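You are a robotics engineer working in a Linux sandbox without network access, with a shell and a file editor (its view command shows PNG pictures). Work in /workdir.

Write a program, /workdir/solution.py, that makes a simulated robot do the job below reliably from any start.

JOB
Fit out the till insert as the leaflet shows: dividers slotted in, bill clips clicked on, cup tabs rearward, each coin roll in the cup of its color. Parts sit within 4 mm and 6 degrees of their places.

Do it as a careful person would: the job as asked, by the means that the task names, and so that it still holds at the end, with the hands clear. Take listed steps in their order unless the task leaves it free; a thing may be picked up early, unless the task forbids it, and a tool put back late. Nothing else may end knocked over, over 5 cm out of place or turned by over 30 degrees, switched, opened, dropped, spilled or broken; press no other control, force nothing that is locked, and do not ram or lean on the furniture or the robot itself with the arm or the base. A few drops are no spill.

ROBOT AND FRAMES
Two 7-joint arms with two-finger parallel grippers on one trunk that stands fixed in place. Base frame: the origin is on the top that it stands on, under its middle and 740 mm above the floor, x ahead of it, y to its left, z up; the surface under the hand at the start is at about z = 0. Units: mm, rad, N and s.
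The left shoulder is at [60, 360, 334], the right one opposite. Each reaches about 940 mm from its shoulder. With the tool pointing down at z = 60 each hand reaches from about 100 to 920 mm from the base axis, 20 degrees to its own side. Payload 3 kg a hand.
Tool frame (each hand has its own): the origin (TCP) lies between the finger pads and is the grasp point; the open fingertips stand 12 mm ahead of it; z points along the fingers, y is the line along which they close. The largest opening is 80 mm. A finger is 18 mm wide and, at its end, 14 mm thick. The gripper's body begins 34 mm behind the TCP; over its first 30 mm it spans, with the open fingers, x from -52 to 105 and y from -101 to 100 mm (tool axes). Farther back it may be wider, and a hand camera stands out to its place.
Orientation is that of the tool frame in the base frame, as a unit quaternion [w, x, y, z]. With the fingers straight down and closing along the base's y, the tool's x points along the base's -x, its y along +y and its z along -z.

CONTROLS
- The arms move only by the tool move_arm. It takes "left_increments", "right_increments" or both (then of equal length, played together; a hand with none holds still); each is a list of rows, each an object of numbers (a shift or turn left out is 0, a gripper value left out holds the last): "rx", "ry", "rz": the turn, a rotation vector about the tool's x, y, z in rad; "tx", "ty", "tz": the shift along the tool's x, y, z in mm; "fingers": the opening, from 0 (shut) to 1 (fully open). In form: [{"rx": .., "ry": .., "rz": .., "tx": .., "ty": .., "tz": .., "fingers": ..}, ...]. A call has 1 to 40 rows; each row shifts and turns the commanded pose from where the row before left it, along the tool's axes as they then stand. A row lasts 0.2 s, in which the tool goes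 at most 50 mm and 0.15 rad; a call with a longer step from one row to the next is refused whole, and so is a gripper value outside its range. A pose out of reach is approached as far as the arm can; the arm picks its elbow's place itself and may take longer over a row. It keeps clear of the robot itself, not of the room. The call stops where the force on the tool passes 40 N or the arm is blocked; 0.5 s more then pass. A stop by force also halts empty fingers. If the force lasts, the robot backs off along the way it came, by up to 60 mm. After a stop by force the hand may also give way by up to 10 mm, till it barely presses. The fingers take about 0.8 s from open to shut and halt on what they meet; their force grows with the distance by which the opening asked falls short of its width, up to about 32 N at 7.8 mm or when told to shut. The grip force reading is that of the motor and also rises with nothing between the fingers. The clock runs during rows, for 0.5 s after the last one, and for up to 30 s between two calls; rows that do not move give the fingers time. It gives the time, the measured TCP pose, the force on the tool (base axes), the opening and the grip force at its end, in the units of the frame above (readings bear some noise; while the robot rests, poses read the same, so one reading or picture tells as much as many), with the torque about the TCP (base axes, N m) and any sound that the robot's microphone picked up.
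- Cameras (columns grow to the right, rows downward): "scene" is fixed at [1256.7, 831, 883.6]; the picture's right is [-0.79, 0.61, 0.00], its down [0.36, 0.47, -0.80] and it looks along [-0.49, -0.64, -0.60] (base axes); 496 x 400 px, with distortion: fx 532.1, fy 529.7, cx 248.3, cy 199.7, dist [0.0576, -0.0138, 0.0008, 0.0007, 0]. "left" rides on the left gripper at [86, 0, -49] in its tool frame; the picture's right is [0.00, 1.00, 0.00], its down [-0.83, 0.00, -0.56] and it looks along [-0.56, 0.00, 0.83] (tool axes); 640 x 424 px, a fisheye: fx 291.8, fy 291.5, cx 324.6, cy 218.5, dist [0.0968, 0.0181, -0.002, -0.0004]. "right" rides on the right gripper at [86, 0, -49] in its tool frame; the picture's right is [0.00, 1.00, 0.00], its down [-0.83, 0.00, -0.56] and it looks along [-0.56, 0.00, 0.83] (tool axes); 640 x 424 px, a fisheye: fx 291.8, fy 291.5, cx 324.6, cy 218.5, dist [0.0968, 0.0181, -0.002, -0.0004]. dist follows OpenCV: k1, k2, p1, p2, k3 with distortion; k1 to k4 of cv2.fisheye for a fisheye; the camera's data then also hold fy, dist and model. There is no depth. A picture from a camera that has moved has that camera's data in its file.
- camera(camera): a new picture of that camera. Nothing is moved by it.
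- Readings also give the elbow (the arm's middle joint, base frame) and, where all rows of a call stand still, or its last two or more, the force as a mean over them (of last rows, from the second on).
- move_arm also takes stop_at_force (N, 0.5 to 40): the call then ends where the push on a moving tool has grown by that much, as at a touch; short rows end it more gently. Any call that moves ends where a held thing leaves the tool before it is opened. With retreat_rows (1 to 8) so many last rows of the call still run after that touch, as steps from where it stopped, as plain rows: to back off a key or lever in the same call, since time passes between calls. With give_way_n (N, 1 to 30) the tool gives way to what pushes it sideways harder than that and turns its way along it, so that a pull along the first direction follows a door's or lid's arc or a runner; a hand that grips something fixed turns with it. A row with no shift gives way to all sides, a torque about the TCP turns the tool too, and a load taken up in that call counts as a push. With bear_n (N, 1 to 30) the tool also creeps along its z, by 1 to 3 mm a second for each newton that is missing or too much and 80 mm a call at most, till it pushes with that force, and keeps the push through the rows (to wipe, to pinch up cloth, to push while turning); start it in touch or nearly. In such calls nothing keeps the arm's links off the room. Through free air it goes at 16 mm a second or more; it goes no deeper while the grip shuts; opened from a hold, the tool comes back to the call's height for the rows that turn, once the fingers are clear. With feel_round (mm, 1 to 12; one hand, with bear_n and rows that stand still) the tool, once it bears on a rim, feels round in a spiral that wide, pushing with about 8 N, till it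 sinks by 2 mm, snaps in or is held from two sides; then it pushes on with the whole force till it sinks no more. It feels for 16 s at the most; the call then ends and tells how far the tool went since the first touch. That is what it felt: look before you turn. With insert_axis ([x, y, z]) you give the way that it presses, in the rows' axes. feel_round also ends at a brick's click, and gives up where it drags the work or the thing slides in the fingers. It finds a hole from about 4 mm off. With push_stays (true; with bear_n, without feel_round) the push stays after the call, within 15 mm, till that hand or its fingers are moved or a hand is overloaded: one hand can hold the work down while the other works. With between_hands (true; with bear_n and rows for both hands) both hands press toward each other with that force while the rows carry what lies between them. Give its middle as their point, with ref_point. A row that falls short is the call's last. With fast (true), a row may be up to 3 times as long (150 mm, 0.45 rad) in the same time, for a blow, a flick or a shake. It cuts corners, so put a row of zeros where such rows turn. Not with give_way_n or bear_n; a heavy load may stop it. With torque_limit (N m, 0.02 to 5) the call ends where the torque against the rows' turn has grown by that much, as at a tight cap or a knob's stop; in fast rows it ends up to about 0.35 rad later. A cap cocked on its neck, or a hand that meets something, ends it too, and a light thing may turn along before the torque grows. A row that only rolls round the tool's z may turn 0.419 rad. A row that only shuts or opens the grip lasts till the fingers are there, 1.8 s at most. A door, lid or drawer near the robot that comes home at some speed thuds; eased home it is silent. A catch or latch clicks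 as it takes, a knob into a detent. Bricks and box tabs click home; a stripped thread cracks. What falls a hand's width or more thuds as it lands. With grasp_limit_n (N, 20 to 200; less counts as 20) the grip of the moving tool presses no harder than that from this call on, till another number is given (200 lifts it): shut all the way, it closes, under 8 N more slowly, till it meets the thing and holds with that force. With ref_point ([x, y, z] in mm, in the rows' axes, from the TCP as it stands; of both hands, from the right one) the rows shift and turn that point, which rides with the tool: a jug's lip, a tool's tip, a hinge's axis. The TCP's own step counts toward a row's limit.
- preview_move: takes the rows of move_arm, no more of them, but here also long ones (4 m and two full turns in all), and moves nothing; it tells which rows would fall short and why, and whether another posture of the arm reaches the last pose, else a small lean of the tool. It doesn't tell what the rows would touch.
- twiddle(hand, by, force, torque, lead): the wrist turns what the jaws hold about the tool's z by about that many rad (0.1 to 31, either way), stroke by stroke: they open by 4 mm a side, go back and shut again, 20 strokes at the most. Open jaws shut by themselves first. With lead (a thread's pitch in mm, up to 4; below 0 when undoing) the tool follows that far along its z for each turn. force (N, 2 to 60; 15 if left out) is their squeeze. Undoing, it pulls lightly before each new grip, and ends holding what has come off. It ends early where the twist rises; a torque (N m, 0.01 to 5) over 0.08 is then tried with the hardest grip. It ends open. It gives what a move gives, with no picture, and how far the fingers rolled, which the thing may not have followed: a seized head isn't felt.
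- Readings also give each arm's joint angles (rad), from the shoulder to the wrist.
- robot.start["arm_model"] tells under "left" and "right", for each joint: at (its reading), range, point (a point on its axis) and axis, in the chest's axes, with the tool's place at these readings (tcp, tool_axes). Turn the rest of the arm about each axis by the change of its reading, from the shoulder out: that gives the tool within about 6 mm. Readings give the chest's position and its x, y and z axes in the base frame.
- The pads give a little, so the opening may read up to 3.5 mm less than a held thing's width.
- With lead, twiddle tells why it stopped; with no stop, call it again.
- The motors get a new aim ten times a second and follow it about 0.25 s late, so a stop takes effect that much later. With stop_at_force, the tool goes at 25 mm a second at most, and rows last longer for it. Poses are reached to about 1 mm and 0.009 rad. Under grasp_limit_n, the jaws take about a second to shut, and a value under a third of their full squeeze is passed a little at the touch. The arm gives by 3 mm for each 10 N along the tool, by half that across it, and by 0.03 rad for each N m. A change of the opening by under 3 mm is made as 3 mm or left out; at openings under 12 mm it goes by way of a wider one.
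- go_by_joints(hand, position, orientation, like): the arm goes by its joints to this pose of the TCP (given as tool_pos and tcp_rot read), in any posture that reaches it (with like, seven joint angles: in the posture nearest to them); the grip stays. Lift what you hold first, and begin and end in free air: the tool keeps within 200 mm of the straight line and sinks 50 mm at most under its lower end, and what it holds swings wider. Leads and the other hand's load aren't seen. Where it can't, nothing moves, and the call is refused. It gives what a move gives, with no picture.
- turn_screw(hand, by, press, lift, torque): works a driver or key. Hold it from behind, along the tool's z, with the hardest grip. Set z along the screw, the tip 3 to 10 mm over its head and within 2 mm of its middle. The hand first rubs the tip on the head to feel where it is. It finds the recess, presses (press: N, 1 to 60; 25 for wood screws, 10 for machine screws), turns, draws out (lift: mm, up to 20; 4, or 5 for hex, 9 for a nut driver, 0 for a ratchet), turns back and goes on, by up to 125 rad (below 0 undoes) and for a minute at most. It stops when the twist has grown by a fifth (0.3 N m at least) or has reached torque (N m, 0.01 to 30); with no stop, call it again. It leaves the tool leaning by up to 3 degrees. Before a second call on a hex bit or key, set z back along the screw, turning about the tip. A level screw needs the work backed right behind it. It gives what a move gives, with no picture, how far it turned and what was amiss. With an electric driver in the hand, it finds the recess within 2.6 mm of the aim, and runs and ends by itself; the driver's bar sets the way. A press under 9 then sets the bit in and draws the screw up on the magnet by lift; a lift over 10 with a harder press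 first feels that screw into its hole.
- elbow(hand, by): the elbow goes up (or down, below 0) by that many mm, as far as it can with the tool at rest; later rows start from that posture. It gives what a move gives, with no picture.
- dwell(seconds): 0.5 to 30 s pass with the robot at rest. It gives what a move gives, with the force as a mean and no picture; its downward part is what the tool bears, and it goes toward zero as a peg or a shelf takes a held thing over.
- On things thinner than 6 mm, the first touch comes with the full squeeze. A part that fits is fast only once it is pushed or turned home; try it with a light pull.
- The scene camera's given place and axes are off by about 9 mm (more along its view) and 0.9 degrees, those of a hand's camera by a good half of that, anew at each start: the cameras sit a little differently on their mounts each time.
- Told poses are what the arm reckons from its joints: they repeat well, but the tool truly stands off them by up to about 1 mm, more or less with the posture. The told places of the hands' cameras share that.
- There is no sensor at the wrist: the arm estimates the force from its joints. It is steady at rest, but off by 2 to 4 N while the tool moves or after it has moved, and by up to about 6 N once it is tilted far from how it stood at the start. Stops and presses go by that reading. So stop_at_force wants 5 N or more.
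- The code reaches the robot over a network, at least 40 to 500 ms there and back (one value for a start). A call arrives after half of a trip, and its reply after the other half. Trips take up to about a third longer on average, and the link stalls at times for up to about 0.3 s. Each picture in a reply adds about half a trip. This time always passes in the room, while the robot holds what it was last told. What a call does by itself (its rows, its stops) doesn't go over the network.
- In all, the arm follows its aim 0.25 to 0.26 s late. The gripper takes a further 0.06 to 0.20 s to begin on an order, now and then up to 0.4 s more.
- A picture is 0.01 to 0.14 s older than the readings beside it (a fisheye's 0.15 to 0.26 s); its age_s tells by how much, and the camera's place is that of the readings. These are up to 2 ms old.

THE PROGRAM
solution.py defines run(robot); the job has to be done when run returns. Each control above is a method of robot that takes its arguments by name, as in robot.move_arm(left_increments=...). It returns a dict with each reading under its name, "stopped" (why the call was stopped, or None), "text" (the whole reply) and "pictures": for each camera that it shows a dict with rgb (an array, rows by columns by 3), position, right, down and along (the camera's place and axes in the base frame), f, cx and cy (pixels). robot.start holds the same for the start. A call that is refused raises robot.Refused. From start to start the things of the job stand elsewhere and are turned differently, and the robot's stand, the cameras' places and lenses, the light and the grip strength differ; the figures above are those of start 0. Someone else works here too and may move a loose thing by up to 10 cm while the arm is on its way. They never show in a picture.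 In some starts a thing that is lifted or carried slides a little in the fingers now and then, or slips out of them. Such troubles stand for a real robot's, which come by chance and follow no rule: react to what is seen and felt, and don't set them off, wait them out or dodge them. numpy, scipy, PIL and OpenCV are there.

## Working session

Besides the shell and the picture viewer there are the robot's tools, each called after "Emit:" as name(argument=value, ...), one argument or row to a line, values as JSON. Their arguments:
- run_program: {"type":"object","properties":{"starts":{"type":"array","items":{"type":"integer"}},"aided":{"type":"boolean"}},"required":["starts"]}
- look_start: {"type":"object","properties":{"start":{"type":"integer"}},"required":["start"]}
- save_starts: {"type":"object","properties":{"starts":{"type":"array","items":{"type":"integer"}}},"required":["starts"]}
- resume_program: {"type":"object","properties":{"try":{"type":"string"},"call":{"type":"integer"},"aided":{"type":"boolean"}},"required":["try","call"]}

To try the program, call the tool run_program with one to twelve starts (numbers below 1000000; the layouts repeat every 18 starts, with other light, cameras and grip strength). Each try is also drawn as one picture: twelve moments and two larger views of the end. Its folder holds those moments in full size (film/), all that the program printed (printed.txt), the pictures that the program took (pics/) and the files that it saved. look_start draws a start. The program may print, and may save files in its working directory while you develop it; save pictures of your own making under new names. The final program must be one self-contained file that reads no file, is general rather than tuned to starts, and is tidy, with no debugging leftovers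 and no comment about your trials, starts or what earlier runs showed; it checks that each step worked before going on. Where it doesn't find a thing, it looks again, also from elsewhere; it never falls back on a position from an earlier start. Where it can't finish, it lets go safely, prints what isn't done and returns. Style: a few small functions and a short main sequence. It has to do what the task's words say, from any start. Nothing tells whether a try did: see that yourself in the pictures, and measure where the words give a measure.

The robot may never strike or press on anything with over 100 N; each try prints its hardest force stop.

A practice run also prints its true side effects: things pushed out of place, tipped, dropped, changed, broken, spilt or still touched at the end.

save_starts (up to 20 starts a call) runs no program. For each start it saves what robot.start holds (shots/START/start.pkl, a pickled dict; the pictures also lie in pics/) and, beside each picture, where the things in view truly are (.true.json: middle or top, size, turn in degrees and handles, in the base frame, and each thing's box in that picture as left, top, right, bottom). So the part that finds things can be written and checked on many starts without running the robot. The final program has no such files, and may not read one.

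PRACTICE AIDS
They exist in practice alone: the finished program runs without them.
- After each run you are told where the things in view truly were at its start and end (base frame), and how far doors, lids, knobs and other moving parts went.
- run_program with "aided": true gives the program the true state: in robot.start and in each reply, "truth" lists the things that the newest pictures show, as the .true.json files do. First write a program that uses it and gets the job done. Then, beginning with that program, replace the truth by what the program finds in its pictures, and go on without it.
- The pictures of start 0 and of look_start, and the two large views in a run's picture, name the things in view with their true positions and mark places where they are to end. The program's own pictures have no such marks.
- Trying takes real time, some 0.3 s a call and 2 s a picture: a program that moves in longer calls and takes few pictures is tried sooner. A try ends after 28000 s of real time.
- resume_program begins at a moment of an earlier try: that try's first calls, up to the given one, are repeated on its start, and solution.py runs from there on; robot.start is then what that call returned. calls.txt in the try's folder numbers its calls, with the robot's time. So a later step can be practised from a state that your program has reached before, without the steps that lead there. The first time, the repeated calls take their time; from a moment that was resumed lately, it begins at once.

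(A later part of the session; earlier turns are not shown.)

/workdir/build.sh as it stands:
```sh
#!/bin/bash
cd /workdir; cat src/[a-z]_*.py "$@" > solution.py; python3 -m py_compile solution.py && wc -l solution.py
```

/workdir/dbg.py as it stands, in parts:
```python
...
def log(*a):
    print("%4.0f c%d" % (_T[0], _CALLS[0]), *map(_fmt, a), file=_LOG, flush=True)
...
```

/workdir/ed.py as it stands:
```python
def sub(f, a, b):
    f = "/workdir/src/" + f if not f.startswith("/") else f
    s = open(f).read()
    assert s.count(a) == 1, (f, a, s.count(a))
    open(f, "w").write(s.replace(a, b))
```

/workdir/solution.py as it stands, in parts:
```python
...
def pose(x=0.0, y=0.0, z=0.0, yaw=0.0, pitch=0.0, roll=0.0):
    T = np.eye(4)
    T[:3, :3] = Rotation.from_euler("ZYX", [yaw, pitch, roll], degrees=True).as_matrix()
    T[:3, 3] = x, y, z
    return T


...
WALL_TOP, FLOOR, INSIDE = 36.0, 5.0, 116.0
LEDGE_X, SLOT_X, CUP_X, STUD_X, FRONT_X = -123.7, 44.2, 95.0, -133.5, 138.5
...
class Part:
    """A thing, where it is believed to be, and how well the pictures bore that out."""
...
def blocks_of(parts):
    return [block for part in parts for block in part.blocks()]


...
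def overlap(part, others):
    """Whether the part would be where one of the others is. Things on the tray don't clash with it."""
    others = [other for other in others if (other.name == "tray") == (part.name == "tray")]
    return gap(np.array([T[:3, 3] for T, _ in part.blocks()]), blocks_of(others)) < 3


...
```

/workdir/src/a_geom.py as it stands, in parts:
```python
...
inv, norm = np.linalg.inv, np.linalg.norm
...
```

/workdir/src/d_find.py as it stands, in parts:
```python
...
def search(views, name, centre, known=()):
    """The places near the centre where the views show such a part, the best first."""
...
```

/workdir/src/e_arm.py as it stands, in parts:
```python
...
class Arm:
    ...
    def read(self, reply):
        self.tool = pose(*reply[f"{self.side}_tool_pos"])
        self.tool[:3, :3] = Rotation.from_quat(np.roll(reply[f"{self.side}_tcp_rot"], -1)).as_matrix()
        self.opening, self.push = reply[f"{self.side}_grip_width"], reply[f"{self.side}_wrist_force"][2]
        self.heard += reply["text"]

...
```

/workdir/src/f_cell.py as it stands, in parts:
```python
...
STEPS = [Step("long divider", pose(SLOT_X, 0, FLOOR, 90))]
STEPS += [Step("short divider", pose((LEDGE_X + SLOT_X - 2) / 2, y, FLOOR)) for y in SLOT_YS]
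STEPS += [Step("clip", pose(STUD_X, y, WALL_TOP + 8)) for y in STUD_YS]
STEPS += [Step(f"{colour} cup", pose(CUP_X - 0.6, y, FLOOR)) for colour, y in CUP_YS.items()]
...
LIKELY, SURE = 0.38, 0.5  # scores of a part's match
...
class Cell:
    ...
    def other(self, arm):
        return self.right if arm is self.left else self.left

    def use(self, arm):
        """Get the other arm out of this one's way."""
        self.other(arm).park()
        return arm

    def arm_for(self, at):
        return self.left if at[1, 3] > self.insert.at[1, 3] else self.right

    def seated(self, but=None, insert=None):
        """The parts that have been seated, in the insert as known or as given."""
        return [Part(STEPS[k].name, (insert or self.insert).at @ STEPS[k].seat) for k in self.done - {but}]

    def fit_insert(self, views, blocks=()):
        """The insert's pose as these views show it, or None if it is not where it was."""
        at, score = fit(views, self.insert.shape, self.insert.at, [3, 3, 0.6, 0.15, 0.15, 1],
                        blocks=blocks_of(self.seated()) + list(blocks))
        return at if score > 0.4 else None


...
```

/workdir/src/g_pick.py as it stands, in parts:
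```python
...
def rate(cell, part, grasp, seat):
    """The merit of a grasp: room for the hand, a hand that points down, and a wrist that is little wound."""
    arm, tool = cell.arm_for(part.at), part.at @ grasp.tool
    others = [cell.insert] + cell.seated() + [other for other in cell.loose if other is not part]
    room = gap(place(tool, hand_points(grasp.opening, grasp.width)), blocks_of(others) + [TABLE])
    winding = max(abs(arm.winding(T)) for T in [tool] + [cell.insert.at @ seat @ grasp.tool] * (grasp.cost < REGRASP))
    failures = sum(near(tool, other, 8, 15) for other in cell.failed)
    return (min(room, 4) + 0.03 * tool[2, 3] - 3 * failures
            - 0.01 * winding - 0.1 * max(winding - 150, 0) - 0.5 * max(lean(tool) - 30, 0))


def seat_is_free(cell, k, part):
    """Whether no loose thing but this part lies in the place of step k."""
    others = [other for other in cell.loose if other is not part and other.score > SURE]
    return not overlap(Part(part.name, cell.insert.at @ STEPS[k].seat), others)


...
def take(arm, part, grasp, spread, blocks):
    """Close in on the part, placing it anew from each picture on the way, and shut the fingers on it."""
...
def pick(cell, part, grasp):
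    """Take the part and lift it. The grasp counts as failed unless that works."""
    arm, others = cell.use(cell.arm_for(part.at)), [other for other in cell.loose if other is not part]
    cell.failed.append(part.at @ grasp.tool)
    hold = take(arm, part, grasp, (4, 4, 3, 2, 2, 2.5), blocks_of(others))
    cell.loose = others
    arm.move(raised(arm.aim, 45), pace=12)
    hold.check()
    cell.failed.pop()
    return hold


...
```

Emit:
run_program(
  starts=[64,65,66,68,69,70,71,62],
  aided=true,
)

```text
start 64: the program ran to its end; ended at 1280 s after 745 calls; force stops 0; side effects: none; picture: runs/032_start64/film.png
truly, at the start (base frame, mm): till insert middle [526.0, -28.0, 22.0], turned 91.0 degrees; long divider middle [436.0, 252.0, 22.0], turned 91.0 degrees; short divider middle [595.0, 142.0, 22.0], turned -179.0 degrees; short divider middle [595.0, 182.0, 22.0], turned -179.0 degrees; nickel cup middle [595.0, -337.0, 31.0], turned 86.0 degrees; nickel roll middle [512.0, -425.0, 15.0], turned 154.0 degrees; dime cup middle [595.0, -425.0, 31.0], turned 89.0 degrees; dime roll middle [512.0, 353.0, 13.0], turned 91.0 degrees; quarter cup middle [441.0, -427.0, 31.0], turned -1.0 degrees; quarter roll middle [509.0, 250.0, 16.0], turned 99.0 degrees; dollar cup middle [465.0, -337.0, 31.0], turned 95.0 degrees; dollar roll middle [600.0, -248.0, 18.0], turned 90.0 degrees; bill clip middle [630.0, 240.0, 27.0], turned 91.0 degrees; bill clip middle [629.0, 298.0, 27.0], turned 91.0 degrees; bill clip middle [644.0, 339.0, 14.0], turned -107.0 degrees; divider tray middle [554.0, 254.0, 17.0], turned 91.0 degrees
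truly, at the end (base frame, mm): till insert middle [527.0, -25.0, 22.0], turned 91.0 degrees; long divider middle [570.0, -24.0, 22.0], turned 91.0 degrees; short divider middle [488.0, -65.0, 22.0], turned 1.0 degrees; short divider middle [487.0, 13.0, 22.0], turned -179.0 degrees; nickel cup middle [624.0, -110.0, 31.0], turned 91.0 degrees; nickel roll middle [624.0, -110.0, 19.0], turned 91.0 degrees; dime cup middle [622.0, -53.0, 31.0], turned 91.0 degrees; dime roll middle [622.0, -52.0, 18.0], turned 92.0 degrees; quarter cup middle [621.0, 5.0, 31.0], turned 91.0 degrees; quarter roll middle [622.0, 5.0, 21.0], turned 92.0 degrees; dollar cup middle [620.0, 65.0, 31.0], turned 91.0 degrees; dollar roll middle [620.0, 65.0, 22.0], turned 91.0 degrees; bill clip middle [443.0, -104.0, 29.0], turned 91.0 degrees; bill clip middle [441.0, -26.0, 29.0], turned 91.0 degrees; bill clip middle [440.0, 51.0, 29.0], turned 91.0 degrees; coin cup tray middle [530.0, -340.0, 6.0], turned 90.0 degrees
Trying again: the clip is not in the hand.
Trying again: the blue cup is not where it was.
Done.
VERDICT divider x3 1.7mm 0deg; cup x4 1.4mm 0deg; roll x4 1.6mm 1deg; clip x3 0.7mm 0deg;

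start 65: the program ran to its end; ended at 1147 s after 651 calls; force stops 0; side effects: none; picture: runs/032_start65/film.png
truly, at the start (base frame, mm): till insert middle [509.0, 51.0, 22.0], turned 91.0 degrees; long divider middle [428.0, 363.0, 22.0], turned 87.0 degrees; short divider middle [581.0, 245.0, 22.0], turned 177.0 degrees; short divider middle [582.0, 285.0, 22.0], turned 177.0 degrees; nickel cup middle [603.0, -239.0, 31.0], turned 84.0 degrees; nickel roll middle [482.0, -145.0, 15.0], turned 88.0 degrees; dime cup middle [600.0, -327.0, 31.0], turned 87.0 degrees; dime roll middle [510.0, 460.0, 13.0], turned 87.0 degrees; quarter cup middle [438.0, -324.0, 31.0], turned -11.0 degrees; quarter roll middle [507.0, 400.0, 16.0], turned 87.0 degrees; dollar cup middle [473.0, -234.0, 31.0], turned 93.0 degrees; dollar roll middle [612.0, -151.0, 18.0], turned 88.0 degrees; bill clip middle [620.0, 340.0, 27.0], turned 87.0 degrees; bill clip middle [623.0, 398.0, 27.0], turned 87.0 degrees; bill clip middle [631.0, 460.0, 16.0], turned 71.0 degrees; divider tray middle [546.0, 358.0, 17.0], turned 87.0 degrees
truly, at the end (base frame, mm): till insert middle [506.0, 51.0, 22.0], turned 91.0 degrees; long divider middle [548.0, 51.0, 22.0], turned 91.0 degrees; short divider middle [466.0, 90.0, 22.0], turned -180.0 degrees; short divider middle [466.0, 12.0, 22.0], turned -180.0 degrees; nickel cup middle [601.0, -33.0, 31.0], turned 91.0 degrees; nickel roll middle [601.0, -35.0, 19.0], turned 91.0 degrees; dime cup middle [601.0, 23.0, 31.0], turned 91.0 degrees; dime roll middle [600.0, 23.0, 17.0], turned 90.0 degrees; quarter cup middle [600.0, 81.0, 31.0], turned 91.0 degrees; quarter roll middle [600.0, 81.0, 20.0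], turned 90.0 degrees; dollar cup middle [599.0, 140.0, 31.0], turned 91.0 degrees; dollar roll middle [600.0, 139.0, 22.0], turned 91.0 degrees; bill clip middle [420.0, -27.0, 29.0], turned 91.0 degrees; bill clip middle [420.0, 51.0, 29.0], turned 91.0 degrees; bill clip middle [419.0, 128.0, 29.0], turned 91.0 degrees; divider tray middle [546.0, 358.0, 17.0], turned 88.0 degrees
Trying again: the clip is not in the hand.
Done.
VERDICT divider x3 2.0mm 1deg; cup x4 2.0mm 0deg; roll x4 1.9mm 1deg; clip x3 1.6mm 0deg;

start 66: the program ran to its end; ended at 999 s after 624 calls; force stops 0; side effects: none; picture: runs/032_start66/film.png
truly, at the start (base frame, mm): till insert middle [524.0, -50.0, 22.0], turned 90.0 degrees; long divider middle [434.0, 230.0, 22.0], turned 90.0 degrees; short divider middle [592.0, 118.0, 22.0], turned 180.0 degrees; short divider middle [592.0, 158.0, 22.0], turned 180.0 degrees; nickel cup middle [595.0, -337.0, 31.0], turned 86.0 degrees; nickel roll middle [496.0, -276.0, 15.0], turned 82.0 degrees; dime cup middle [595.0, -425.0, 31.0], turned 89.0 degrees; dime roll middle [512.0, 330.0, 13.0], turned 90.0 degrees; quarter cup middle [465.0, -425.0, 31.0], turned 92.0 degrees; quarter roll middle [512.0, 270.0, 16.0], turned 90.0 degrees; dollar cup middle [465.0, -337.0, 31.0], turned 95.0 degrees; dollar roll middle [600.0, -248.0, 18.0], turned 90.0 degrees; bill clip middle [627.0, 215.0, 27.0], turned 90.0 degrees; bill clip middle [627.0, 273.0, 27.0], turned 90.0 degrees; bill clip middle [559.0, 365.0, 12.0], turned -4.0 degrees; divider tray middle [552.0, 230.0, 17.0], turned 90.0 degrees
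truly, at the end (base frame, mm): till insert middle [522.0, -47.0, 22.0], turned 90.0 degrees; long divider middle [565.0, -46.0, 22.0], turned 90.0 degrees; short divider middle [482.0, -8.0, 22.0], turned -180.0 degrees; short divider middle [482.0, -86.0, 22.0], turned 0.0 degrees; nickel cup middle [617.0, -133.0, 31.0], turned 90.0 degrees; nickel roll middle [619.0, -132.0, 19.0], turned -90.0 degrees; dime cup middle [617.0, -76.0, 31.0], turned 91.0 degrees; dime roll middle [617.0, -75.0, 18.0], turned 91.0 degrees; quarter cup middle [617.0, -17.0, 31.0], turned 90.0 degrees; quarter roll middle [618.0, -17.0, 21.0], turned 90.0 degrees; dollar cup middle [617.0, 41.0, 31.0], turned 90.0 degrees; dollar roll middle [616.0, 40.0, 22.0], turned 90.0 degrees; bill clip middle [436.0, -47.0, 29.0], turned 90.0 degrees; bill clip middle [437.0, -124.0, 29.0], turned 91.0 degrees; bill clip middle [436.0, 30.0, 29.0], turned 90.0 degrees; coin cup tray middle [530.0, -340.0, 6.0], turned 90.0 degrees
Trying again: the clip is not in the hand.
Done.
VERDICT divider x3 1.6mm 0deg; cup x4 1.0mm 1deg; roll x4 2.8mm 1deg; clip x3 1.1mm 1deg;

start 68: the program ran to its end; ended at 1493 s after 724 calls; force stops 0; side effects: none; picture: runs/032_start68/film.png
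truly, at the start (base frame, mm): till insert middle [516.0, 65.0, 22.0], turned 89.0 degrees; long divider middle [443.0, 366.0, 22.0], turned 86.0 degrees; short divider middle [593.0, 243.0, 22.0], turned 176.0 degrees; short divider middle [595.0, 283.0, 22.0], turned 176.0 degrees; nickel cup middle [593.0, -232.0, 31.0], turned 84.0 degrees; nickel roll middle [472.0, -138.0, 15.0], turned 88.0 degrees; dime cup middle [563.0, -321.0, 31.0], turned 0.0 degrees; dime roll middle [528.0, 460.0, 13.0], turned 86.0 degrees; quarter cup middle [459.0, -314.0, 31.0], turned 90.0 degrees; quarter roll middle [512.0, 365.0, 16.0], turned -65.0 degrees; dollar cup middle [463.0, -227.0, 31.0], turned 93.0 degrees; dollar roll middle [602.0, -143.0, 18.0], turned 88.0 degrees; bill clip middle [634.0, 338.0, 27.0], turned 87.0 degrees; bill clip middle [642.0, 386.0, 14.0], turned -88.0 degrees; bill clip middle [643.0, 453.0, 27.0], turned 86.0 degrees; divider tray middle [560.0, 358.0, 17.0], turned 86.0 degrees
truly, at the end (base frame, mm): till insert middle [517.0, 63.0, 22.0], turned 89.0 degrees; long divider middle [559.0, 62.0, 22.0], turned 89.0 degrees; short divider middle [477.0, 103.0, 22.0], turned 179.0 degrees; short divider middle [476.0, 25.0, 22.0], turned 179.0 degrees; nickel cup middle [610.0, -25.0, 31.0], turned 89.0 degrees; nickel roll middle [610.0, -26.0, 19.0], turned -91.0 degrees; dime cup middle [611.0, 32.0, 31.0], turned 89.0 degrees; dime roll middle [612.0, 32.0, 17.0], turned 89.0 degrees; quarter cup middle [612.0, 89.0, 31.0], turned 89.0 degrees; quarter roll middle [611.0, 90.0, 20.0], turned -91.0 degrees; dollar cup middle [613.0, 148.0, 31.0], turned 89.0 degrees; dollar roll middle [614.0, 148.0, 22.0], turned 89.0 degrees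; bill clip middle [430.0, -13.0, 29.0], turned 88.0 degrees; bill clip middle [433.0, 142.0, 29.0], turned 89.0 degrees; bill clip middle [431.0, 65.0, 29.0], turned 89.0 degrees; divider tray middle [560.0, 356.0, 17.0], turned 86.0 degrees
Trying again: the clip is not in the hand.
Trying again: the grey cup is not where it was.
Trying again: the blue roll is not in the hand.
Done.
VERDICT divider x3 0.7mm 0deg; cup x4 1.4mm 0deg; roll x4 1.5mm 0deg; clip x3 0.7mm 1deg;

start 69: the program ran to its end; ended at 1895 s after 1145 calls; force stops 0; side effects: none; picture: runs/032_start69/film.png
truly, at the start (base frame, mm): till insert middle [512.0, 48.0, 22.0], turned 90.0 degrees; long divider middle [440.0, 360.0, 22.0], turned 83.0 degrees; short divider middle [583.0, 229.0, 22.0], turned 173.0 degrees; short divider middle [588.0, 269.0, 22.0], turned 173.0 degrees; nickel cup middle [615.0, -220.0, 31.0], turned 44.0 degrees; nickel roll middle [469.0, -142.0, 15.0], turned 90.0 degrees; dime cup middle [594.0, -319.0, 31.0], turned 89.0 degrees; dime roll middle [544.0, 471.0, 13.0], turned -90.0 degrees; quarter cup middle [464.0, -319.0, 31.0], turned 92.0 degrees; quarter roll middle [523.0, 332.0, 16.0], turned 58.0 degrees; dollar cup middle [464.0, -231.0, 31.0], turned 95.0 degrees; dollar roll middle [599.0, -142.0, 18.0], turned 90.0 degrees; bill clip middle [630.0, 322.0, 27.0], turned 83.0 degrees; bill clip middle [637.0, 379.0, 27.0], turned 83.0 degrees; bill clip middle [644.0, 437.0, 27.0], turned 83.0 degrees; coin cup tray middle [529.0, -234.0, 6.0], turned 90.0 degrees
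truly, at the end (base frame, mm): till insert middle [512.0, 54.0, 22.0], turned 90.0 degrees; long divider middle [554.0, 55.0, 22.0], turned 90.0 degrees; short divider middle [470.0, 16.0, 22.0], turned -180.0 degrees; short divider middle [471.0, 93.0, 22.0], turned -180.0 degrees; nickel cup middle [605.0, -34.0, 31.0], turned 90.0 degrees; nickel roll middle [605.0, -34.0, 19.0], turned 90.0 degrees; dime cup middle [606.0, 24.0, 31.0], turned 90.0 degrees; dime roll middle [607.0, 25.0, 18.0], turned -90.0 degrees; quarter cup middle [606.0, 83.0, 31.0], turned 90.0 degrees; quarter roll middle [520.0, 32.0, 16.0], turned -87.0 degrees; dollar cup middle [607.0, 140.0, 31.0], turned 90.0 degrees; dollar roll middle [605.0, 140.0, 22.0], turned 90.0 degrees; bill clip middle [425.0, -22.0, 29.0], turned 91.0 degrees; bill clip middle [426.0, 54.0, 29.0], turned 90.0 degrees; bill clip middle [426.0, 132.0, 29.0], turned 90.0 degrees; divider tray middle [558.0, 349.0, 17.0], turned 83.0 degrees
Trying again: the orange roll is not in the hand.
Trying again: the green roll is not in the hand.
Trying again: the fingers catch on something.
Trying again: the fingers catch on something.
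Trying again: something is in the way of the orange roll.
Trying again: the fingers catch on something.
Trying again: the fingers catch on something.
Trying again: the fingers catch on something.
Trying again: something is in the way of the orange roll.
Trying again: the fingers catch on something.
Giving up: too many attempts have failed.
Not done: orange roll.
VERDICT divider x3 1.2mm 0deg; cup x4 2.2mm 0deg; roll x4 100.9mm 3deg; clip x3 1.7mm 1deg;

start 70: the program ran to its end; ended at 1063 s after 681 calls; force stops 0; side effects: none; picture: runs/032_start70/film.png
truly, at the start (base frame, mm): till insert middle [507.0, 50.0, 22.0], turned 87.0 degrees; long divider middle [419.0, 340.0, 22.0], turned 89.0 degrees; short divider middle [575.0, 226.0, 22.0], turned 179.0 degrees; short divider middle [575.0, 266.0, 22.0], turned 179.0 degrees; nickel cup middle [647.0, -224.0, 31.0], turned 88.0 degrees; nickel roll middle [489.0, -149.0, 15.0], turned 88.0 degrees; dime cup middle [596.0, -317.0, 31.0], turned 31.0 degrees; dime roll middle [497.0, 439.0, 13.0], turned 89.0 degrees; quarter cup middle [478.0, -326.0, 31.0], turned 90.0 degrees; quarter roll middle [500.0, 354.0, 16.0], turned 39.0 degrees; dollar cup middle [481.0, -238.0, 31.0], turned 93.0 degrees; dollar roll middle [619.0, -153.0, 18.0], turned 88.0 degrees; bill clip middle [611.0, 322.0, 27.0], turned 89.0 degrees; bill clip middle [612.0, 380.0, 27.0], turned 89.0 degrees; bill clip middle [647.0, 436.0, 16.0], turned 36.0 degrees; divider tray middle [536.0, 338.0, 17.0], turned 89.0 degrees
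truly, at the end (base frame, mm): till insert middle [493.0, 51.0, 22.0], turned 85.0 degrees; long divider middle [535.0, 46.0, 22.0], turned 85.0 degrees; short divider middle [450.0, 16.0, 22.0], turned 175.0 degrees; short divider middle [457.0, 93.0, 22.0], turned 174.0 degrees; nickel cup middle [578.0, -45.0, 31.0], turned 84.0 degrees; nickel roll middle [580.0, -46.0, 19.0], turned 84.0 degrees; dime cup middle [583.0, 13.0, 31.0], turned 86.0 degrees; dime roll middle [585.0, 12.0, 18.0], turned 84.0 degrees; quarter cup middle [591.0, 70.0, 31.0], turned 85.0 degrees; quarter roll middle [590.0, 71.0, 20.0], turned 85.0 degrees; dollar cup middle [596.0, 129.0, 31.0], turned 85.0 degrees; dollar roll middle [595.0, 128.0, 22.0], turned -96.0 degrees; bill clip middle [400.0, -18.0, 29.0], turned 85.0 degrees; bill clip middle [408.0, 59.0, 29.0], turned 84.0 degrees; bill clip middle [415.0, 136.0, 29.0], turned 85.0 degrees; divider tray middle [536.0, 338.0, 17.0], turned 89.0 degrees
Trying again: the blue cup is not in the hand.
Trying again: the green cup is not in the hand.
Done.
VERDICT divider x3 1.5mm 1deg; cup x4 2.3mm 1deg; roll x4 2.1mm 1deg; clip x3 1.0mm 1deg;

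start 71: the program ran to its end; ended at 1367 s after 705 calls; force stops 0; side effects: none; picture: runs/032_start71/film.png
truly, at the start (base frame, mm): till insert middle [508.0, 43.0, 22.0], turned 90.0 degrees; long divider middle [443.0, 348.0, 22.0], turned 89.0 degrees; short divider middle [598.0, 232.0, 22.0], turned 179.0 degrees; short divider middle [598.0, 272.0, 22.0], turned 179.0 degrees; nickel cup middle [595.0, -237.0, 31.0], turned 86.0 degrees; nickel roll middle [470.0, -148.0, 15.0], turned 90.0 degrees; dime cup middle [595.0, -325.0, 31.0], turned 89.0 degrees; dime roll middle [522.0, 446.0, 13.0], turned 89.0 degrees; quarter cup middle [465.0, -325.0, 31.0], turned 92.0 degrees; quarter roll middle [521.0, 386.0, 16.0], turned 89.0 degrees; dollar cup middle [468.0, -223.0, 31.0], turned 14.0 degrees; dollar roll middle [600.0, -148.0, 18.0], turned 90.0 degrees; bill clip middle [573.0, 336.0, 14.0], turned -99.0 degrees; bill clip middle [636.0, 386.0, 27.0], turned 89.0 degrees; bill clip middle [658.0, 427.0, 14.0], turned 25.0 degrees; divider tray middle [560.0, 345.0, 17.0], turned 89.0 degrees
truly, at the end (base frame, mm): till insert middle [508.0, 45.0, 22.0], turned 90.0 degrees; long divider middle [549.0, 45.0, 22.0], turned 90.0 degrees; short divider middle [467.0, 83.0, 22.0], turned -180.0 degrees; short divider middle [467.0, 6.0, 22.0], turned -180.0 degrees; nickel cup middle [602.0, -42.0, 31.0], turned 90.0 degrees; nickel roll middle [602.0, -42.0, 19.0], turned -89.0 degrees; dime cup middle [601.0, 16.0, 31.0], turned 90.0 degrees; dime roll middle [601.0, 16.0, 17.0], turned 91.0 degrees; quarter cup middle [602.0, 74.0, 31.0], turned 90.0 degrees; quarter roll middle [602.0, 73.0, 20.0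], turned 90.0 degrees; dollar cup middle [603.0, 132.0, 31.0], turned 90.0 degrees; dollar roll middle [603.0, 132.0, 22.0], turned 91.0 degrees; bill clip middle [422.0, 45.0, 29.0], turned 90.0 degrees; bill clip middle [422.0, -32.0, 29.0], turned 91.0 degrees; bill clip middle [422.0, 123.0, 29.0], turned 91.0 degrees; divider tray middle [560.0, 344.0, 17.0], turned 89.0 degrees
Trying again: the short divider is not in the hand.
Done.
VERDICT divider x3 0.7mm 0deg; cup x4 2.0mm 0deg; roll x4 2.2mm 1deg; clip x3 0.7mm 1deg;

start 62: the program ran to its end; ended at 1030 s after 655 calls; force stops 0; side effects: none; picture: runs/032_start62/film.png
truly, at the start (base frame, mm): till insert middle [506.0, 54.0, 22.0], turned 89.0 degrees; long divider middle [429.0, 336.0, 22.0], turned 93.0 degrees; short divider middle [592.0, 232.0, 22.0], turned -177.0 degrees; short divider middle [590.0, 272.0, 22.0], turned -177.0 degrees; nickel cup middle [595.0, -237.0, 31.0], turned 86.0 degrees; nickel roll middle [470.0, -148.0, 15.0], turned 90.0 degrees; dime cup middle [595.0, -325.0, 31.0], turned 89.0 degrees; dime roll middle [501.0, 440.0, 13.0], turned 93.0 degrees; quarter cup middle [465.0, -325.0, 31.0], turned 92.0 degrees; quarter roll middle [504.0, 380.0, 16.0], turned 93.0 degrees; dollar cup middle [466.0, -220.0, 31.0], turned -96.0 degrees; dollar roll middle [569.0, -149.0, 18.0], turned 108.0 degrees; bill clip middle [622.0, 331.0, 27.0], turned 93.0 degrees; bill clip middle [619.0, 389.0, 27.0], turned 93.0 degrees; bill clip middle [617.0, 447.0, 27.0], turned 93.0 degrees; divider tray middle [546.0, 342.0, 17.0], turned 93.0 degrees
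truly, at the end (base frame, mm): till insert middle [507.0, 58.0, 22.0], turned 89.0 degrees; long divider middle [549.0, 57.0, 22.0], turned 89.0 degrees; short divider middle [466.0, 19.0, 22.0], turned 179.0 degrees; short divider middle [467.0, 97.0, 22.0], turned 179.0 degrees; nickel cup middle [601.0, -30.0, 31.0], turned 89.0 degrees; nickel roll middle [600.0, -30.0, 19.0], turned 89.0 degrees; dime cup middle [601.0, 27.0, 31.0], turned 89.0 degrees; dime roll middle [602.0, 27.0, 18.0], turned 89.0 degrees; quarter cup middle [602.0, 86.0, 31.0], turned 89.0 degrees; quarter roll middle [603.0, 85.0, 21.0], turned 89.0 degrees; dollar cup middle [604.0, 143.0, 31.0], turned 89.0 degrees; dollar roll middle [602.0, 144.0, 22.0], turned 89.0 degrees; bill clip middle [420.0, -19.0, 29.0], turned 89.0 degrees; bill clip middle [421.0, 59.0, 29.0], turned 90.0 degrees; bill clip middle [422.0, 136.0, 29.0], turned 90.0 degrees; divider tray middle [546.0, 341.0, 17.0], turned 93.0 degrees
Trying again: the orange roll is not in the hand.
Done.
VERDICT divider x3 1.2mm 0deg; cup x4 0.8mm 0deg; roll x4 1.8mm 0deg; clip x3 1.2mm 1deg;
```

```bash
cd /workdir && grep -E "truth till|DROP|TROUBLE|home\? .* cup|down |truth .* cup|grasp [6-9]" runs/032_start70/log.txt | awk '$1>540 && $1<900' | sed -E 's/ +/ /g' | cut -c1-130 | head -44; grep -E "survey 290 clip|grasp [345]|touched|closed clip|TROUBLE" runs/032_start68/log.txt | cut -c1-250 | head -12
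```

```text
 555 c345 DROP cup lift
 559 c348 TROUBLE the blue cup is not in the hand
 579 c361 home? blue cup 0.12 [-2.7 -4.1 -1.9 1.6 -1.3 -0.1] False
 593 c370 home? blue cup 0.11 [0.6 0.7 2.1 -2.0 -1.6 0.4] False
 637 c390 grasp 6 blue cup 5.38 <644.4 -223.5 4.1 | -2.4 0.7 0.5> <-39.5 0.0 51.0 | -90.0 0.0 180.0> (22 5 0)
 677 c411 truth nickel cup [580.0, -45.0, 91.0] 85.00 1
 684 c415 down False [-0.8 -0.5 -0.5 -0.4 0.1 -0.3]
 692 c422 truth nickel cup [578.0, -45.0, 31.0] 84.00 0
 696 c425 home? blue cup 0.69 [-0.6 -0.8 0.3 -0.7 -0.6 -0.4] True
 696 c425 grasp 7 green cup 5.43 <596.3 -315.2 3.8 | -58.9 0.4 0.4> <-39.5 0.0 51.0 | -90.0 0.0 180.0> (22 5 0)
 722 c443 DROP cup hover
 725 c446 TROUBLE the green cup is not in the hand
 735 c453 truth dime cup [583.0, 13.0, 31.0] 86.00 0
 746 c459 home? green cup 0.72 [-0.7 -0.5 -0.3 -0.1 -0.4 0.6] True
 746 c459 grasp 8 orange cup 5.29 <478.4 -325.3 5.4 | -0.1 -0.2 -0.6> <-39.5 0.0 51.0 | -90.0 0.0 180.0> (22 5 0)
 773 c479 truth quarter cup [591.0, 71.0, 91.0] 85.00 0
 780 c483 down False [1.5 -0.1 -0.2 0.2 -0.3 0.1]
 788 c490 truth quarter cup [591.0, 70.0, 31.0] 85.00 0
 792 c493 home? orange cup 0.74 [0.5 -0.9 0.0 -0.2 0.1 0.4] True
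 792 c493 grasp 9 grey cup 5.38 <481.4 -236.8 5.2 | 3.0 -0.2 -0.2> <-39.5 0.0 51.0 | -90.0 0.0 180.0> (22 5 0)
 820 c513 truth dollar cup [596.0, 128.0, 92.0] 85.00 0
 826 c517 down True [-0.1 0.4 -0.6 -0.2 0.2 -0.2]
 835 c524 truth dollar cup [596.0, 129.0, 31.0] 85.00 0
 840 c527 home? grey cup 0.71 [0.6 -0.3 -0.2 -0.4 -0.0 -0.0] True
 876 c552 down True [-0.4 -0.4 19.7 -0.4 0.0 -0.2]
 124 c54 survey 290 clip (0.70 <586.8 339.6 43.0 | -3.6 0.5 0.4>) (0.65 <595.2 455.1 43.0 | -4.1 0.3 1.5>) (0.39 <583.1 342.1 60.8 | 87.4 -18.9 -3.4>) (0.28 <628.7 335.2 13.5 | 93.2 0.6 -91.9>)
 378 c183 grasp 3 clip 5.09 <583.1 342.1 60.8 | 87.4 -18.9 -3.4> <0.0 0.0 8.0 | -0.0 0.0 180.0> (34 20 0)
 399 c195 closed clip 0.00 [0.2 -0.7 -0.1 -0.0 -0.2 -0.5]
 399 c195 TROUBLE the clip is not in the hand
 476 c222 survey 290 clip (0.72 <586.6 338.5 42.6 | -3.1 0.4 -0.9>) (0.71 <595.2 454.3 43.0 | -4.5 0.7 2.4>) (0.31 <589.8 443.0 63.7 | -93.3 -16.8 0.5>) (0.28 <688.8 335.9 15.6 | -177.2 -21.4 3.4>)
 517 c231 grasp 3 clip 4.16 <586.6 338.5 42.6 | -3.1 0.4 -0.9> <0.0 0.0 8.0 | -0.0 0.0 180.0> (34 20 0)
 554 c245 closed clip 19.60 [-0.1 0.7 0.3 -0.1 -0.1 0.1]
 597 c267 grasp 4 clip 4.03 <595.2 454.3 43.0 | -4.5 0.7 2.4> <0.0 0.0 8.0 | -0.0 0.0 180.0> (34 20 0)
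 621 c281 closed clip 19.50 [0.2 0.2 -1.2 0.2 -0.2 -0.2]
 728 c324 survey 290 clip (0.69 <628.9 335.0 14.1 | 93.1 0.8 -91.6>) (0.29 <477.4 65.7 20.5 | 175.8 -3.7 91.9>)
 728 c324 grasp 5 clip 0.96 <628.9 335.0 14.1 | 93.1 0.8 -91.6> <71.0 -7.0 -22.7 | 0.0 20.1 -90.0> (16 3 3)
 773 c339 closed clip 2.30 [-0.1 0.9 -0.2 -0.1 0.1 -0.2]
```

```bash
cd /workdir && grep -E "truth till|TROUBLE|stage|down |heard|stopped" runs/032_start70/log.txt | awk '$1<540' | sed -E 's/ +/ /g; s/stopped in row ([0-9]+).*/TOUCH \1/' | cut -c1-110 | head -44; for f in runs/03[012]_start*/log.txt; do grep "truth till" $f | sed -n '1p;$p' | sed -E 's/.*\[(.*), 22.0\] ([0-9.]+).*/\1 \2/' | tr -d , | tr '\n' ' ' | awk '{printf "%.0f ", sqrt(($1-$4)^2+($2-$5)^2)}'; done
```

```text
 6 c4 truth till insert [507.0, 50.0, 22.0] 87.00 0
 12 c7 truth till leaflet [211.0, 77.0, 133.0] 84.00 0
 172 c81 stage (-2 25 11) True [-1.6 0.2 29.9 -0.1 2.7 -0.1]
 173 c82 stage (2.30 25 11) True [0.6 0.2 30.8 -0.2 3.1 -0.1]
 174 c83 stage (2.30 23 0) True [0.7 -0.1 23.5 -0.2 0.4 -0.1]
 175 c84 stage (1 18 0) True [0.8 -0.1 17.7 0.1 0.4 -0.1]
 177 c85 .. move_arm TOUCH 6
 177 c85 stage (0.50 -4 0) False [0.1 0.1 0.2 -0.0 0.4 -0.1]
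 232 c124 stage (-2 25 11) True [-2.0 0.0 30.3 -0.3 3.7 -0.1]
 233 c125 stage (2.30 25 11) True [1.5 0.4 29.7 -0.3 3.8 -0.2]
 234 c126 stage (2.30 23 0) True [1.5 0.0 23.2 -0.3 -0.1 0.0]
 235 c127 stage (1 18 0) True [1.1 0.4 17.4 0.2 -0.2 0.0]
 237 c128 .. move_arm TOUCH 6
 237 c128 stage (0.50 -4 0) False [0.4 0.3 1.0 0.2 -0.2 0.0]
 289 c167 stage (-2 25 11) True [-2.3 0.2 30.2 -0.1 3.8 -0.4]
 290 c168 stage (2.30 25 11) True [1.5 -0.4 29.7 -0.1 3.8 -0.4]
 291 c169 stage (2.30 23 0) True [1.3 -0.3 23.0 0.1 0.3 -0.2]
 292 c170 stage (1 18 0) True [1.3 0.1 17.9 0.1 0.2 -0.2]
 294 c171 .. move_arm TOUCH 6
 294 c171 stage (0.50 -4 0) False [-0.1 0.2 0.4 0.1 0.2 -0.2]
 344 c206 .. move_arm TOUCH 4
 344 c206 down False [-0.3 -0.3 5.8 -0.1 -0.1 -0.1]
 359 c210 .. move_arm None heard: snap
 371 c218 truth till insert [494.0, 51.0, 22.0] 84.00 0
 434 c257 .. move_arm TOUCH 4
 434 c257 down False [0.9 -0.1 1.9 0.0 -0.0 -0.4]
 437 c261 .. move_arm None heard: snap
 519 c319 .. move_arm TOUCH 3
 519 c319 down False [1.2 0.0 6.9 -0.4 -0.0 0.2]
 522 c320 .. move_arm TOUCH 3
2 3 2 8 457 494 3 5 4 500 4 511 506 499 3 2 4 2 3 3 2 6 13 2 
```

```bash
cd /workdir && cat > /tmp/t8.py <<'EOF'
import glob,re,numpy as np
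rows=[]
for f in sorted(glob.glob('/workdir/runs/02[58]_start*/log.txt')+glob.glob('/workdir/runs/03*_start*/log.txt')):
    out=[];clip=False;prev=None
    for l in open(f):
        if 'in hand' in l: clip='clip' in l; hand=l
        m=re.match(r'\s*(\d+) c\d+ (touch|down \w+) \[(.*?)\]',l)
        if m and clip:
            v=np.array(m[3].split(),float); prev=(int(m[1]),v); out.append('%.0f'%v[2]); rows.append(v)
        if 'heard: snap' in l and prev:
            if prev[1][2]>4.5: out[-1]+='(%.1f,%.1f;%ds)'%(prev[1][0],prev[1][1],int(l.split()[0])-prev[0])
            prev=None
    print(f.split('/')[-2][1:].replace('_start',':'),' '.join(out),end=' | ')
R=np.array(rows); print(); print(len(R),(R[:,2]>4.5).sum(), R[R[:,2]>4.5,:2].mean(0), R[R[:,2]<=4.5,:2].mean(0), R[:,:2].std(0))
EOF
python3 /tmp/t8.py; cat err.py | head -40
```

```text
25:36 2 6(-0.6,-0.4;3s) 3 | 25:37 3 6(-0.4,-0.0;7s) 3 | 25:38 2 2 8(-0.6,0.4;3s) | 25:42 1 6(0.6,0.1;6s) 6(-0.6,0.3;3s) | 25:46 2 6(-0.5,-0.1;2s) 4 | 25:48 6(-0.1,-0.3;8s) 6(-0.3,-0.1;6s) 6(0.3,-0.2;6s) | 25:49 6(0.2,0.1;3s) 2 8(-0.2,0.9;3s) | 25:50 2 6(-1.1,-0.0;3s) 6(0.8,-0.3;8s) | 28:49 2 2 9(0.1,-0.4;3s) | 28:51 8(-0.5,-0.7;4s) 7(0.2,0.2;7s) 2 | 28:52 6(-0.2,-0.3;3s) 6(-0.4,-0.2;4s) 6(-0.3,0.1;3s) | 28:53 6(0.4,-0.3;6s) 6(-0.6,0.5;3s) 6(-0.6,0.2;3s) | 28:54 3 1 2 | 28:55 2 2 7(0.2,-0.3;4s) | 28:56 6(-0.8,0.1;2s) 7(0.5,-0.6;4s) 2 | 28:57 2 6(0.2,-0.2;7s) 7(1.0,-0.0;4s) | 30:49 6(0.0,0.2;7s) 2 8(-0.6,0.2;3s) | 30:56 6(0.0,-0.3;3s) 2 2 | 30:58 6(0.0,-0.7;4s) 6(-0.9,0.4;6s) 7(-0.2,0.2;3s) | 30:59 7(0.7,-0.8;3s) 2 3 | 30:60 3 1 5(0.6,-0.7;8s) | 30:61 2 2 6(-0.4,0.0;3s) | 30:62 6(0.3,-0.1;4s) 2 6(-0.7,-0.4;6s) | 30:63 7(0.3,0.3;7s) 6(-0.5,-0.3;7s) 3 | 31:64 8(-0.3,0.2;8s) 6(0.2,0.3;7s) 6(-0.6,-0.0;3s) | 31:65 3 2 2 | 31:66 9(-0.9,-1.2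;2s) 6(-0.6,-0.3;3s) 6(-0.2,0.3;6s) | 31:67 2 2 2 | 31:68 2 2 2 | 31:69 5(-0.6,0.1;2s) 6(0.1,0.1;2s) 2 | 31:70 7(0.5,0.1;7s) 8(-0.1,-0.5;4s) 3 | 31:71 6(-0.1,-0.2;3s) 3 7(0.7,0.2;3s) | 32:62 6(0.6,-0.3;7s) 2 2 | 32:64 2 2 2 | 32:65 7(0.1,0.3;6s) 8(-0.6,0.6;8s) 2 | 32:66 8(0.2,-0.8;3s) 6(-0.7,-0.6;3s) 6(-0.3,0.0;7s) | 32:68 6(-0.1,-0.7;4s) 2 6(-0.3,0.1;9s) | 32:69 2 7(0.4,0.4;4s) 7(-0.2,1.1;3s) | 32:70 6(-0.3,-0.3;15s) 2 7(1.2,0.0;3s) | 32:71 6(-0.2,0.2;2s) 3 7(0.7,-0.1;8s) | 
120 66 [-0.09242424 -0.06818182] [ 0.32222222 -0.03333333] [0.5384075  0.36899921]
import sys,glob,re,numpy as np,collections
np.set_printoptions(suppress=True,precision=1,linewidth=160)
C={"nickel":-87,"dime":-29,"quarter":29,"dollar":87}; E=collections.defaultdict(list)
for r in sys.argv[1:]:
  for d in sorted(glob.glob('/workdir/runs/%03d_start*'%int(r))):
    try:
        if 'Done.' not in open(d+'/printed.txt').read(): continue
    except OSError: continue
    last={}
    for l in open(d+'/log.txt'):
        m=re.search(r'truth (.*) \[(.*)\] (\S+) (\S+)',l)
        if m: last[m[1]]=(np.array(eval('['+m[2]+']')),float(m[3]))
    if 'till insert' not in last: continue
    c,y=last['till insert']; a=np.radians(y-90); R=np.array([[np.cos(a),np.sin(a)],[-np.sin(a),np.cos(a)]])
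    for n,yy in C.items():
        cup=R@(last[n+' cup'][0]-c)[:2]-(95,yy); roll=R@(last[n+' roll'][0]-c)[:2]-(95,yy)
        E[n+' cup'].append(cup); E[n+' roll'].append(roll); E['roll-cup'].append(roll-cup)
for k,v in E.items(): v=np.array(v); print(k,len(v),'mean',v.mean(0),'sd',v.std(0),'min',v.min(0),'max',v.max(0))
```

```bash
cd /workdir && cat > /tmp/t9.py <<'EOF'
import glob,re,numpy as np,collections
np.set_printoptions(suppress=True,precision=2)
D=collections.defaultdict(list)
for f in sorted(glob.glob('/workdir/runs/03*_start*/log.txt')):
    for l in open(f):
        m=re.search(r'home\? ([a-z ]+) (\d\S+) \[(.*?)\]',l)
        if m and float(m[2])>.47: D[m[1] if 'div' in m[1] else m[1].split()[-1]].append(np.array(m[3].split(),float))
for k,v in D.items(): v=np.array(v); print(k,len(v),v.mean(0),v.std(0),abs(v).max(0))
R=[]
for f in sorted(glob.glob('/workdir/runs/02[3578]*_start*/log.txt')+glob.glob('/workdir/runs/03[01]*_start*/log.txt')):
    for l in open(f):
        m=re.search(r' felt \[(.*?)\]',l)
        if m: R.append(np.array(m[1].split(),float))
R=np.array(R); print('felt',len(R),R.mean(0),R.std(0),np.median(R,0))
EOF
python3 /tmp/t9.py
```

```text
long divider 47 [-0.13 -0.43  0.11 -0.12  0.02 -0.03] [0.45 0.59 0.44 0.71 0.23 0.12] [1.  1.4 1.3 1.6 0.6 0.3]
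short divider 95 [ 0.83  0.05  0.04  0.37  0.25 -0.07] [0.7  0.63 1.47 0.9  1.07 0.3 ] [ 3.2  3.3 13.8  4.9 10.4  1.8]
clip 141 [ 0.31  0.02  1.09  0.18 -0.03  0.01] [0.24 0.18 0.48 0.71 0.29 0.54] [0.9 0.7 2.2 1.4 0.8 1.2]
cup 188 [-0.07 -0.12 -0.13 -0.29 -0.1   0.02] [0.56 0.65 0.43 0.5  0.2  0.27] [1.7 1.7 1.8 1.8 0.9 1.2]
roll 173 [-0.07 -0.26  0.07  0.   -0.2   0.05] [0.85 0.88 1.7  0.   0.45 0.36] [3.7 2.6 3.8 0.  1.1 1.1]
felt 62 [-1.05  0.48  0.5   0.18  0.05 -0.1 ] [1.39 1.19 0.72 0.34 0.69 0.33] [-1.3   0.4   0.4   0.1   0.15 -0.1 ]
```

```bash
cd /workdir && cat > /tmp/t9.py <<'EOF'
import glob,re,numpy as np,collections
for f in sorted(glob.glob('/workdir/runs/02[358]*_start*/log.txt')+glob.glob('/workdir/runs/03*_start*/log.txt')):
    L=open(f).read().split('\n')
    for i,l in enumerate(L):
        m=re.search(r'home\? ([a-z ]+) (\d\S+) \[(.*?)\]',l)
        if m and float(m[2])>.3 and 'roll' not in m[1]:
            v=np.array(m[3].split(),float)
            if np.linalg.norm(v[:3])>2.8 or np.linalg.norm(v[3:])>3.5: print(f.split('/')[-2],l[:90],L[i+1][-12:])
EOF
python3 /tmp/t9.py
```

```text
023_start22  975 c588 home? short divider 0.79 [3.3 0.5 -0.1 1.0 0.2 0.1] ept 101 home
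023_start30 1161 c612 home? short divider 0.67 [3.0 -0.4 0.3 0.8 0.1 -0.6] ept 102 home
023_start34 1078 c585 home? short divider 0.77 [3.2 -0.1 0.2 0.8 0.2 -0.2] ept 101 home
025_start50  214 c97 home? long divider 0.68 [-0.5 1.4 2.5 1.6 0.7 0.0] kept 11 home
028_start52  744 c448 home? grey cup 0.79 [0.9 2.0 -2.0 1.6 -0.4 -0.0] kept 74 home
028_start55 1128 c654 home? short divider 0.79 [3.3 0.2 -0.1 1.3 0.1 -0.3] ept 107 home
030_start56 1088 c610 home? short divider 0.79 [3.2 0.4 -0.6 1.1 -0.1 -0.1] ept 103 home
030_start63 1018 c616 home? short divider 0.76 [3.1 -0.2 0.5 0.9 0.2 -0.2] ept 106 home
031_start68 1270 c651 home? short divider 0.75 [2.9 0.3 -0.0 1.7 0.1 -0.4] ept 108 home
031_start69 1397 c875 home? short divider 0.69 [-0.2 2.5 -0.7 3.9 -0.1 0.2] ept 146 home
031_start70  902 c599 home? short divider 0.56 [0.8 -2.0 13.8 0.7 10.4 1.8] ept 103 home
032_start65 1140 c647 home? short divider 0.77 [3.1 0.2 -0.6 0.7 0.1 -0.3] True ept 105 home
032_start68 1082 c507 home? grey cup 0.37 [-4.2 -2.5 2.2 6.4 -1.9 -1.3] False kept 79 home
032_start68 1100 c516 home? grey cup 0.33 [4.3 -0.0 2.6 0.2 0.7 1.0] False kept 81 home
032_start68 1484 c720 home? short divider 0.80 [-0.0 3.3 0.1 4.9 0.2 0.2] True ept 115 home
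```

```bash
cd /workdir && cat > /tmp/e.py <<'EOF'
import sys,re,glob; sys.path.insert(0,'/workdir')
from ed import sub
sub("f_cell.py",'pose(STUD_X, y, WALL_TOP + 8)','pose(STUD_X + 0.3, y, WALL_TOP + 8)')
sub("f_cell.py",'''    def fit_insert(self''','''    def around(self, part):
        """The tray and the other loose things that surely are there."""
        return [other for other in self.loose if other is not part and (other.score > SURE or other.name == "tray")]

    def fit_insert(self''')
sub("g_pick.py",'''    """The merit of a grasp: room for the hand, a hand that points down, and a wrist that is little wound."""
''','''    """The merit of a grasp: a part well seen, room for the hand, fingers that point down, a wrist little wound."""
''')
sub("g_pick.py",'''    others = [cell.insert] + cell.seated() + [other for other in cell.loose if other is not part]
''','''    others = [cell.insert] + cell.seated() + cell.around(part)
''')
sub("g_pick.py","- 3 * failures\n","- 3 * failures - 10 * (part.score <= SURE)\n")
sub("g_pick.py",'''    others = [other for other in cell.loose if other is not part and other.score > SURE]
    return not overlap(Part(part.name, cell.insert.at @ STEPS[k].seat), others)
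''','''    return not overlap(Part(part.name, cell.insert.at @ STEPS[k].seat), cell.around(part))
''')
sub("g_pick.py",'''    arm, others = cell.use(cell.arm_for(part.at)), [other for other in cell.loose if other is not part]
    cell.failed.append(part.at @ grasp.tool)
    hold = take(arm, part, grasp, (4, 4, 3, 2, 2, 2.5), blocks_of(others))
    cell.loose = others
''','''    arm = cell.use(cell.arm_for(part.at))
    cell.failed.append(part.at @ grasp.tool)
    hold = take(arm, part, grasp, (4, 4, 3, 2, 2, 2.5), blocks_of(cell.around(part)))
    cell.loose = [other for other in cell.loose if other is not part]
''')
EOF
python3 /tmp/e.py; ./build.sh; cat src/g_pick.py | sed -n 38,72p; awk 'length>120 {print FILENAME":"FNR": "length}' src/*.py; grep -n "open(\|pickle\|truth\|log(\|keep(" solution.py
```

```text
1266 solution.py
    return [BY_THE_HEAD, BY_THE_HEAD._replace(opening=28)] + by_strip + by_foot + upright


def lean(tool):
    """How far the fingers are from pointing straight down."""
    return np.degrees(np.arccos(np.clip(-tool[2, 2], -1, 1)))


def rate(cell, part, grasp, seat):
    """The merit of a grasp: a part well seen, room for the hand, fingers that point down, a wrist little wound."""
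    arm, tool = cell.arm_for(part.at), part.at @ grasp.tool
    others = [cell.insert] + cell.seated() + cell.around(part)
    room = gap(place(tool, hand_points(grasp.opening, grasp.width)), blocks_of(others) + [TABLE])
    winding = max(abs(arm.winding(T)) for T in [tool] + [cell.insert.at @ seat @ grasp.tool] * (grasp.cost < REGRASP))
    failures = sum(near(tool, other, 8, 15) for other in cell.failed)
    return (min(room, 4) + 0.03 * tool[2, 3] - 3 * failures - 10 * (part.score <= SURE)
            - 0.01 * winding - 0.1 * max(winding - 150, 0) - 0.5 * max(lean(tool) - 30, 0))


def seat_is_free(cell, k, part):
    """Whether no loose thing but this part lies in the place of step k."""
    return not overlap(Part(part.name, cell.insert.at @ STEPS[k].seat), cell.around(part))


def choose(cell, numbers):
    """The one of these steps that is easiest now, with its part and grasp."""
    options = [(rate(cell, part, grasp, STEPS[k].seat) - grasp.cost - 0.04 * rank - 0.5 * k, k, part, grasp)
               for k in numbers for part in cell.loose if part.name == STEPS[k].name and seat_is_free(cell, k, part)
               for rank, grasp in enumerate(grasps(part)) if lean(part.at @ grasp.tool) < 40]
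    if not options:
        raise Trouble(f"no {names(numbers)} is in sight")
    return max(options, key=lambda option: option[0])[1:]


class Hold:
297:    logs = np.log(cv2.GaussianBlur(np.float32(rgb), (0, 0), 0.6) + 8)
313:    logs = np.log(cv2.GaussianBlur(np.float32(rgb), (0, 0), 0.8) + 12)
549:        total, count = total + seen * np.log(found + 0.1), count + seen
```

```bash
cd /workdir && cp solution.py final_v1.py
```

```text
(no output)
```

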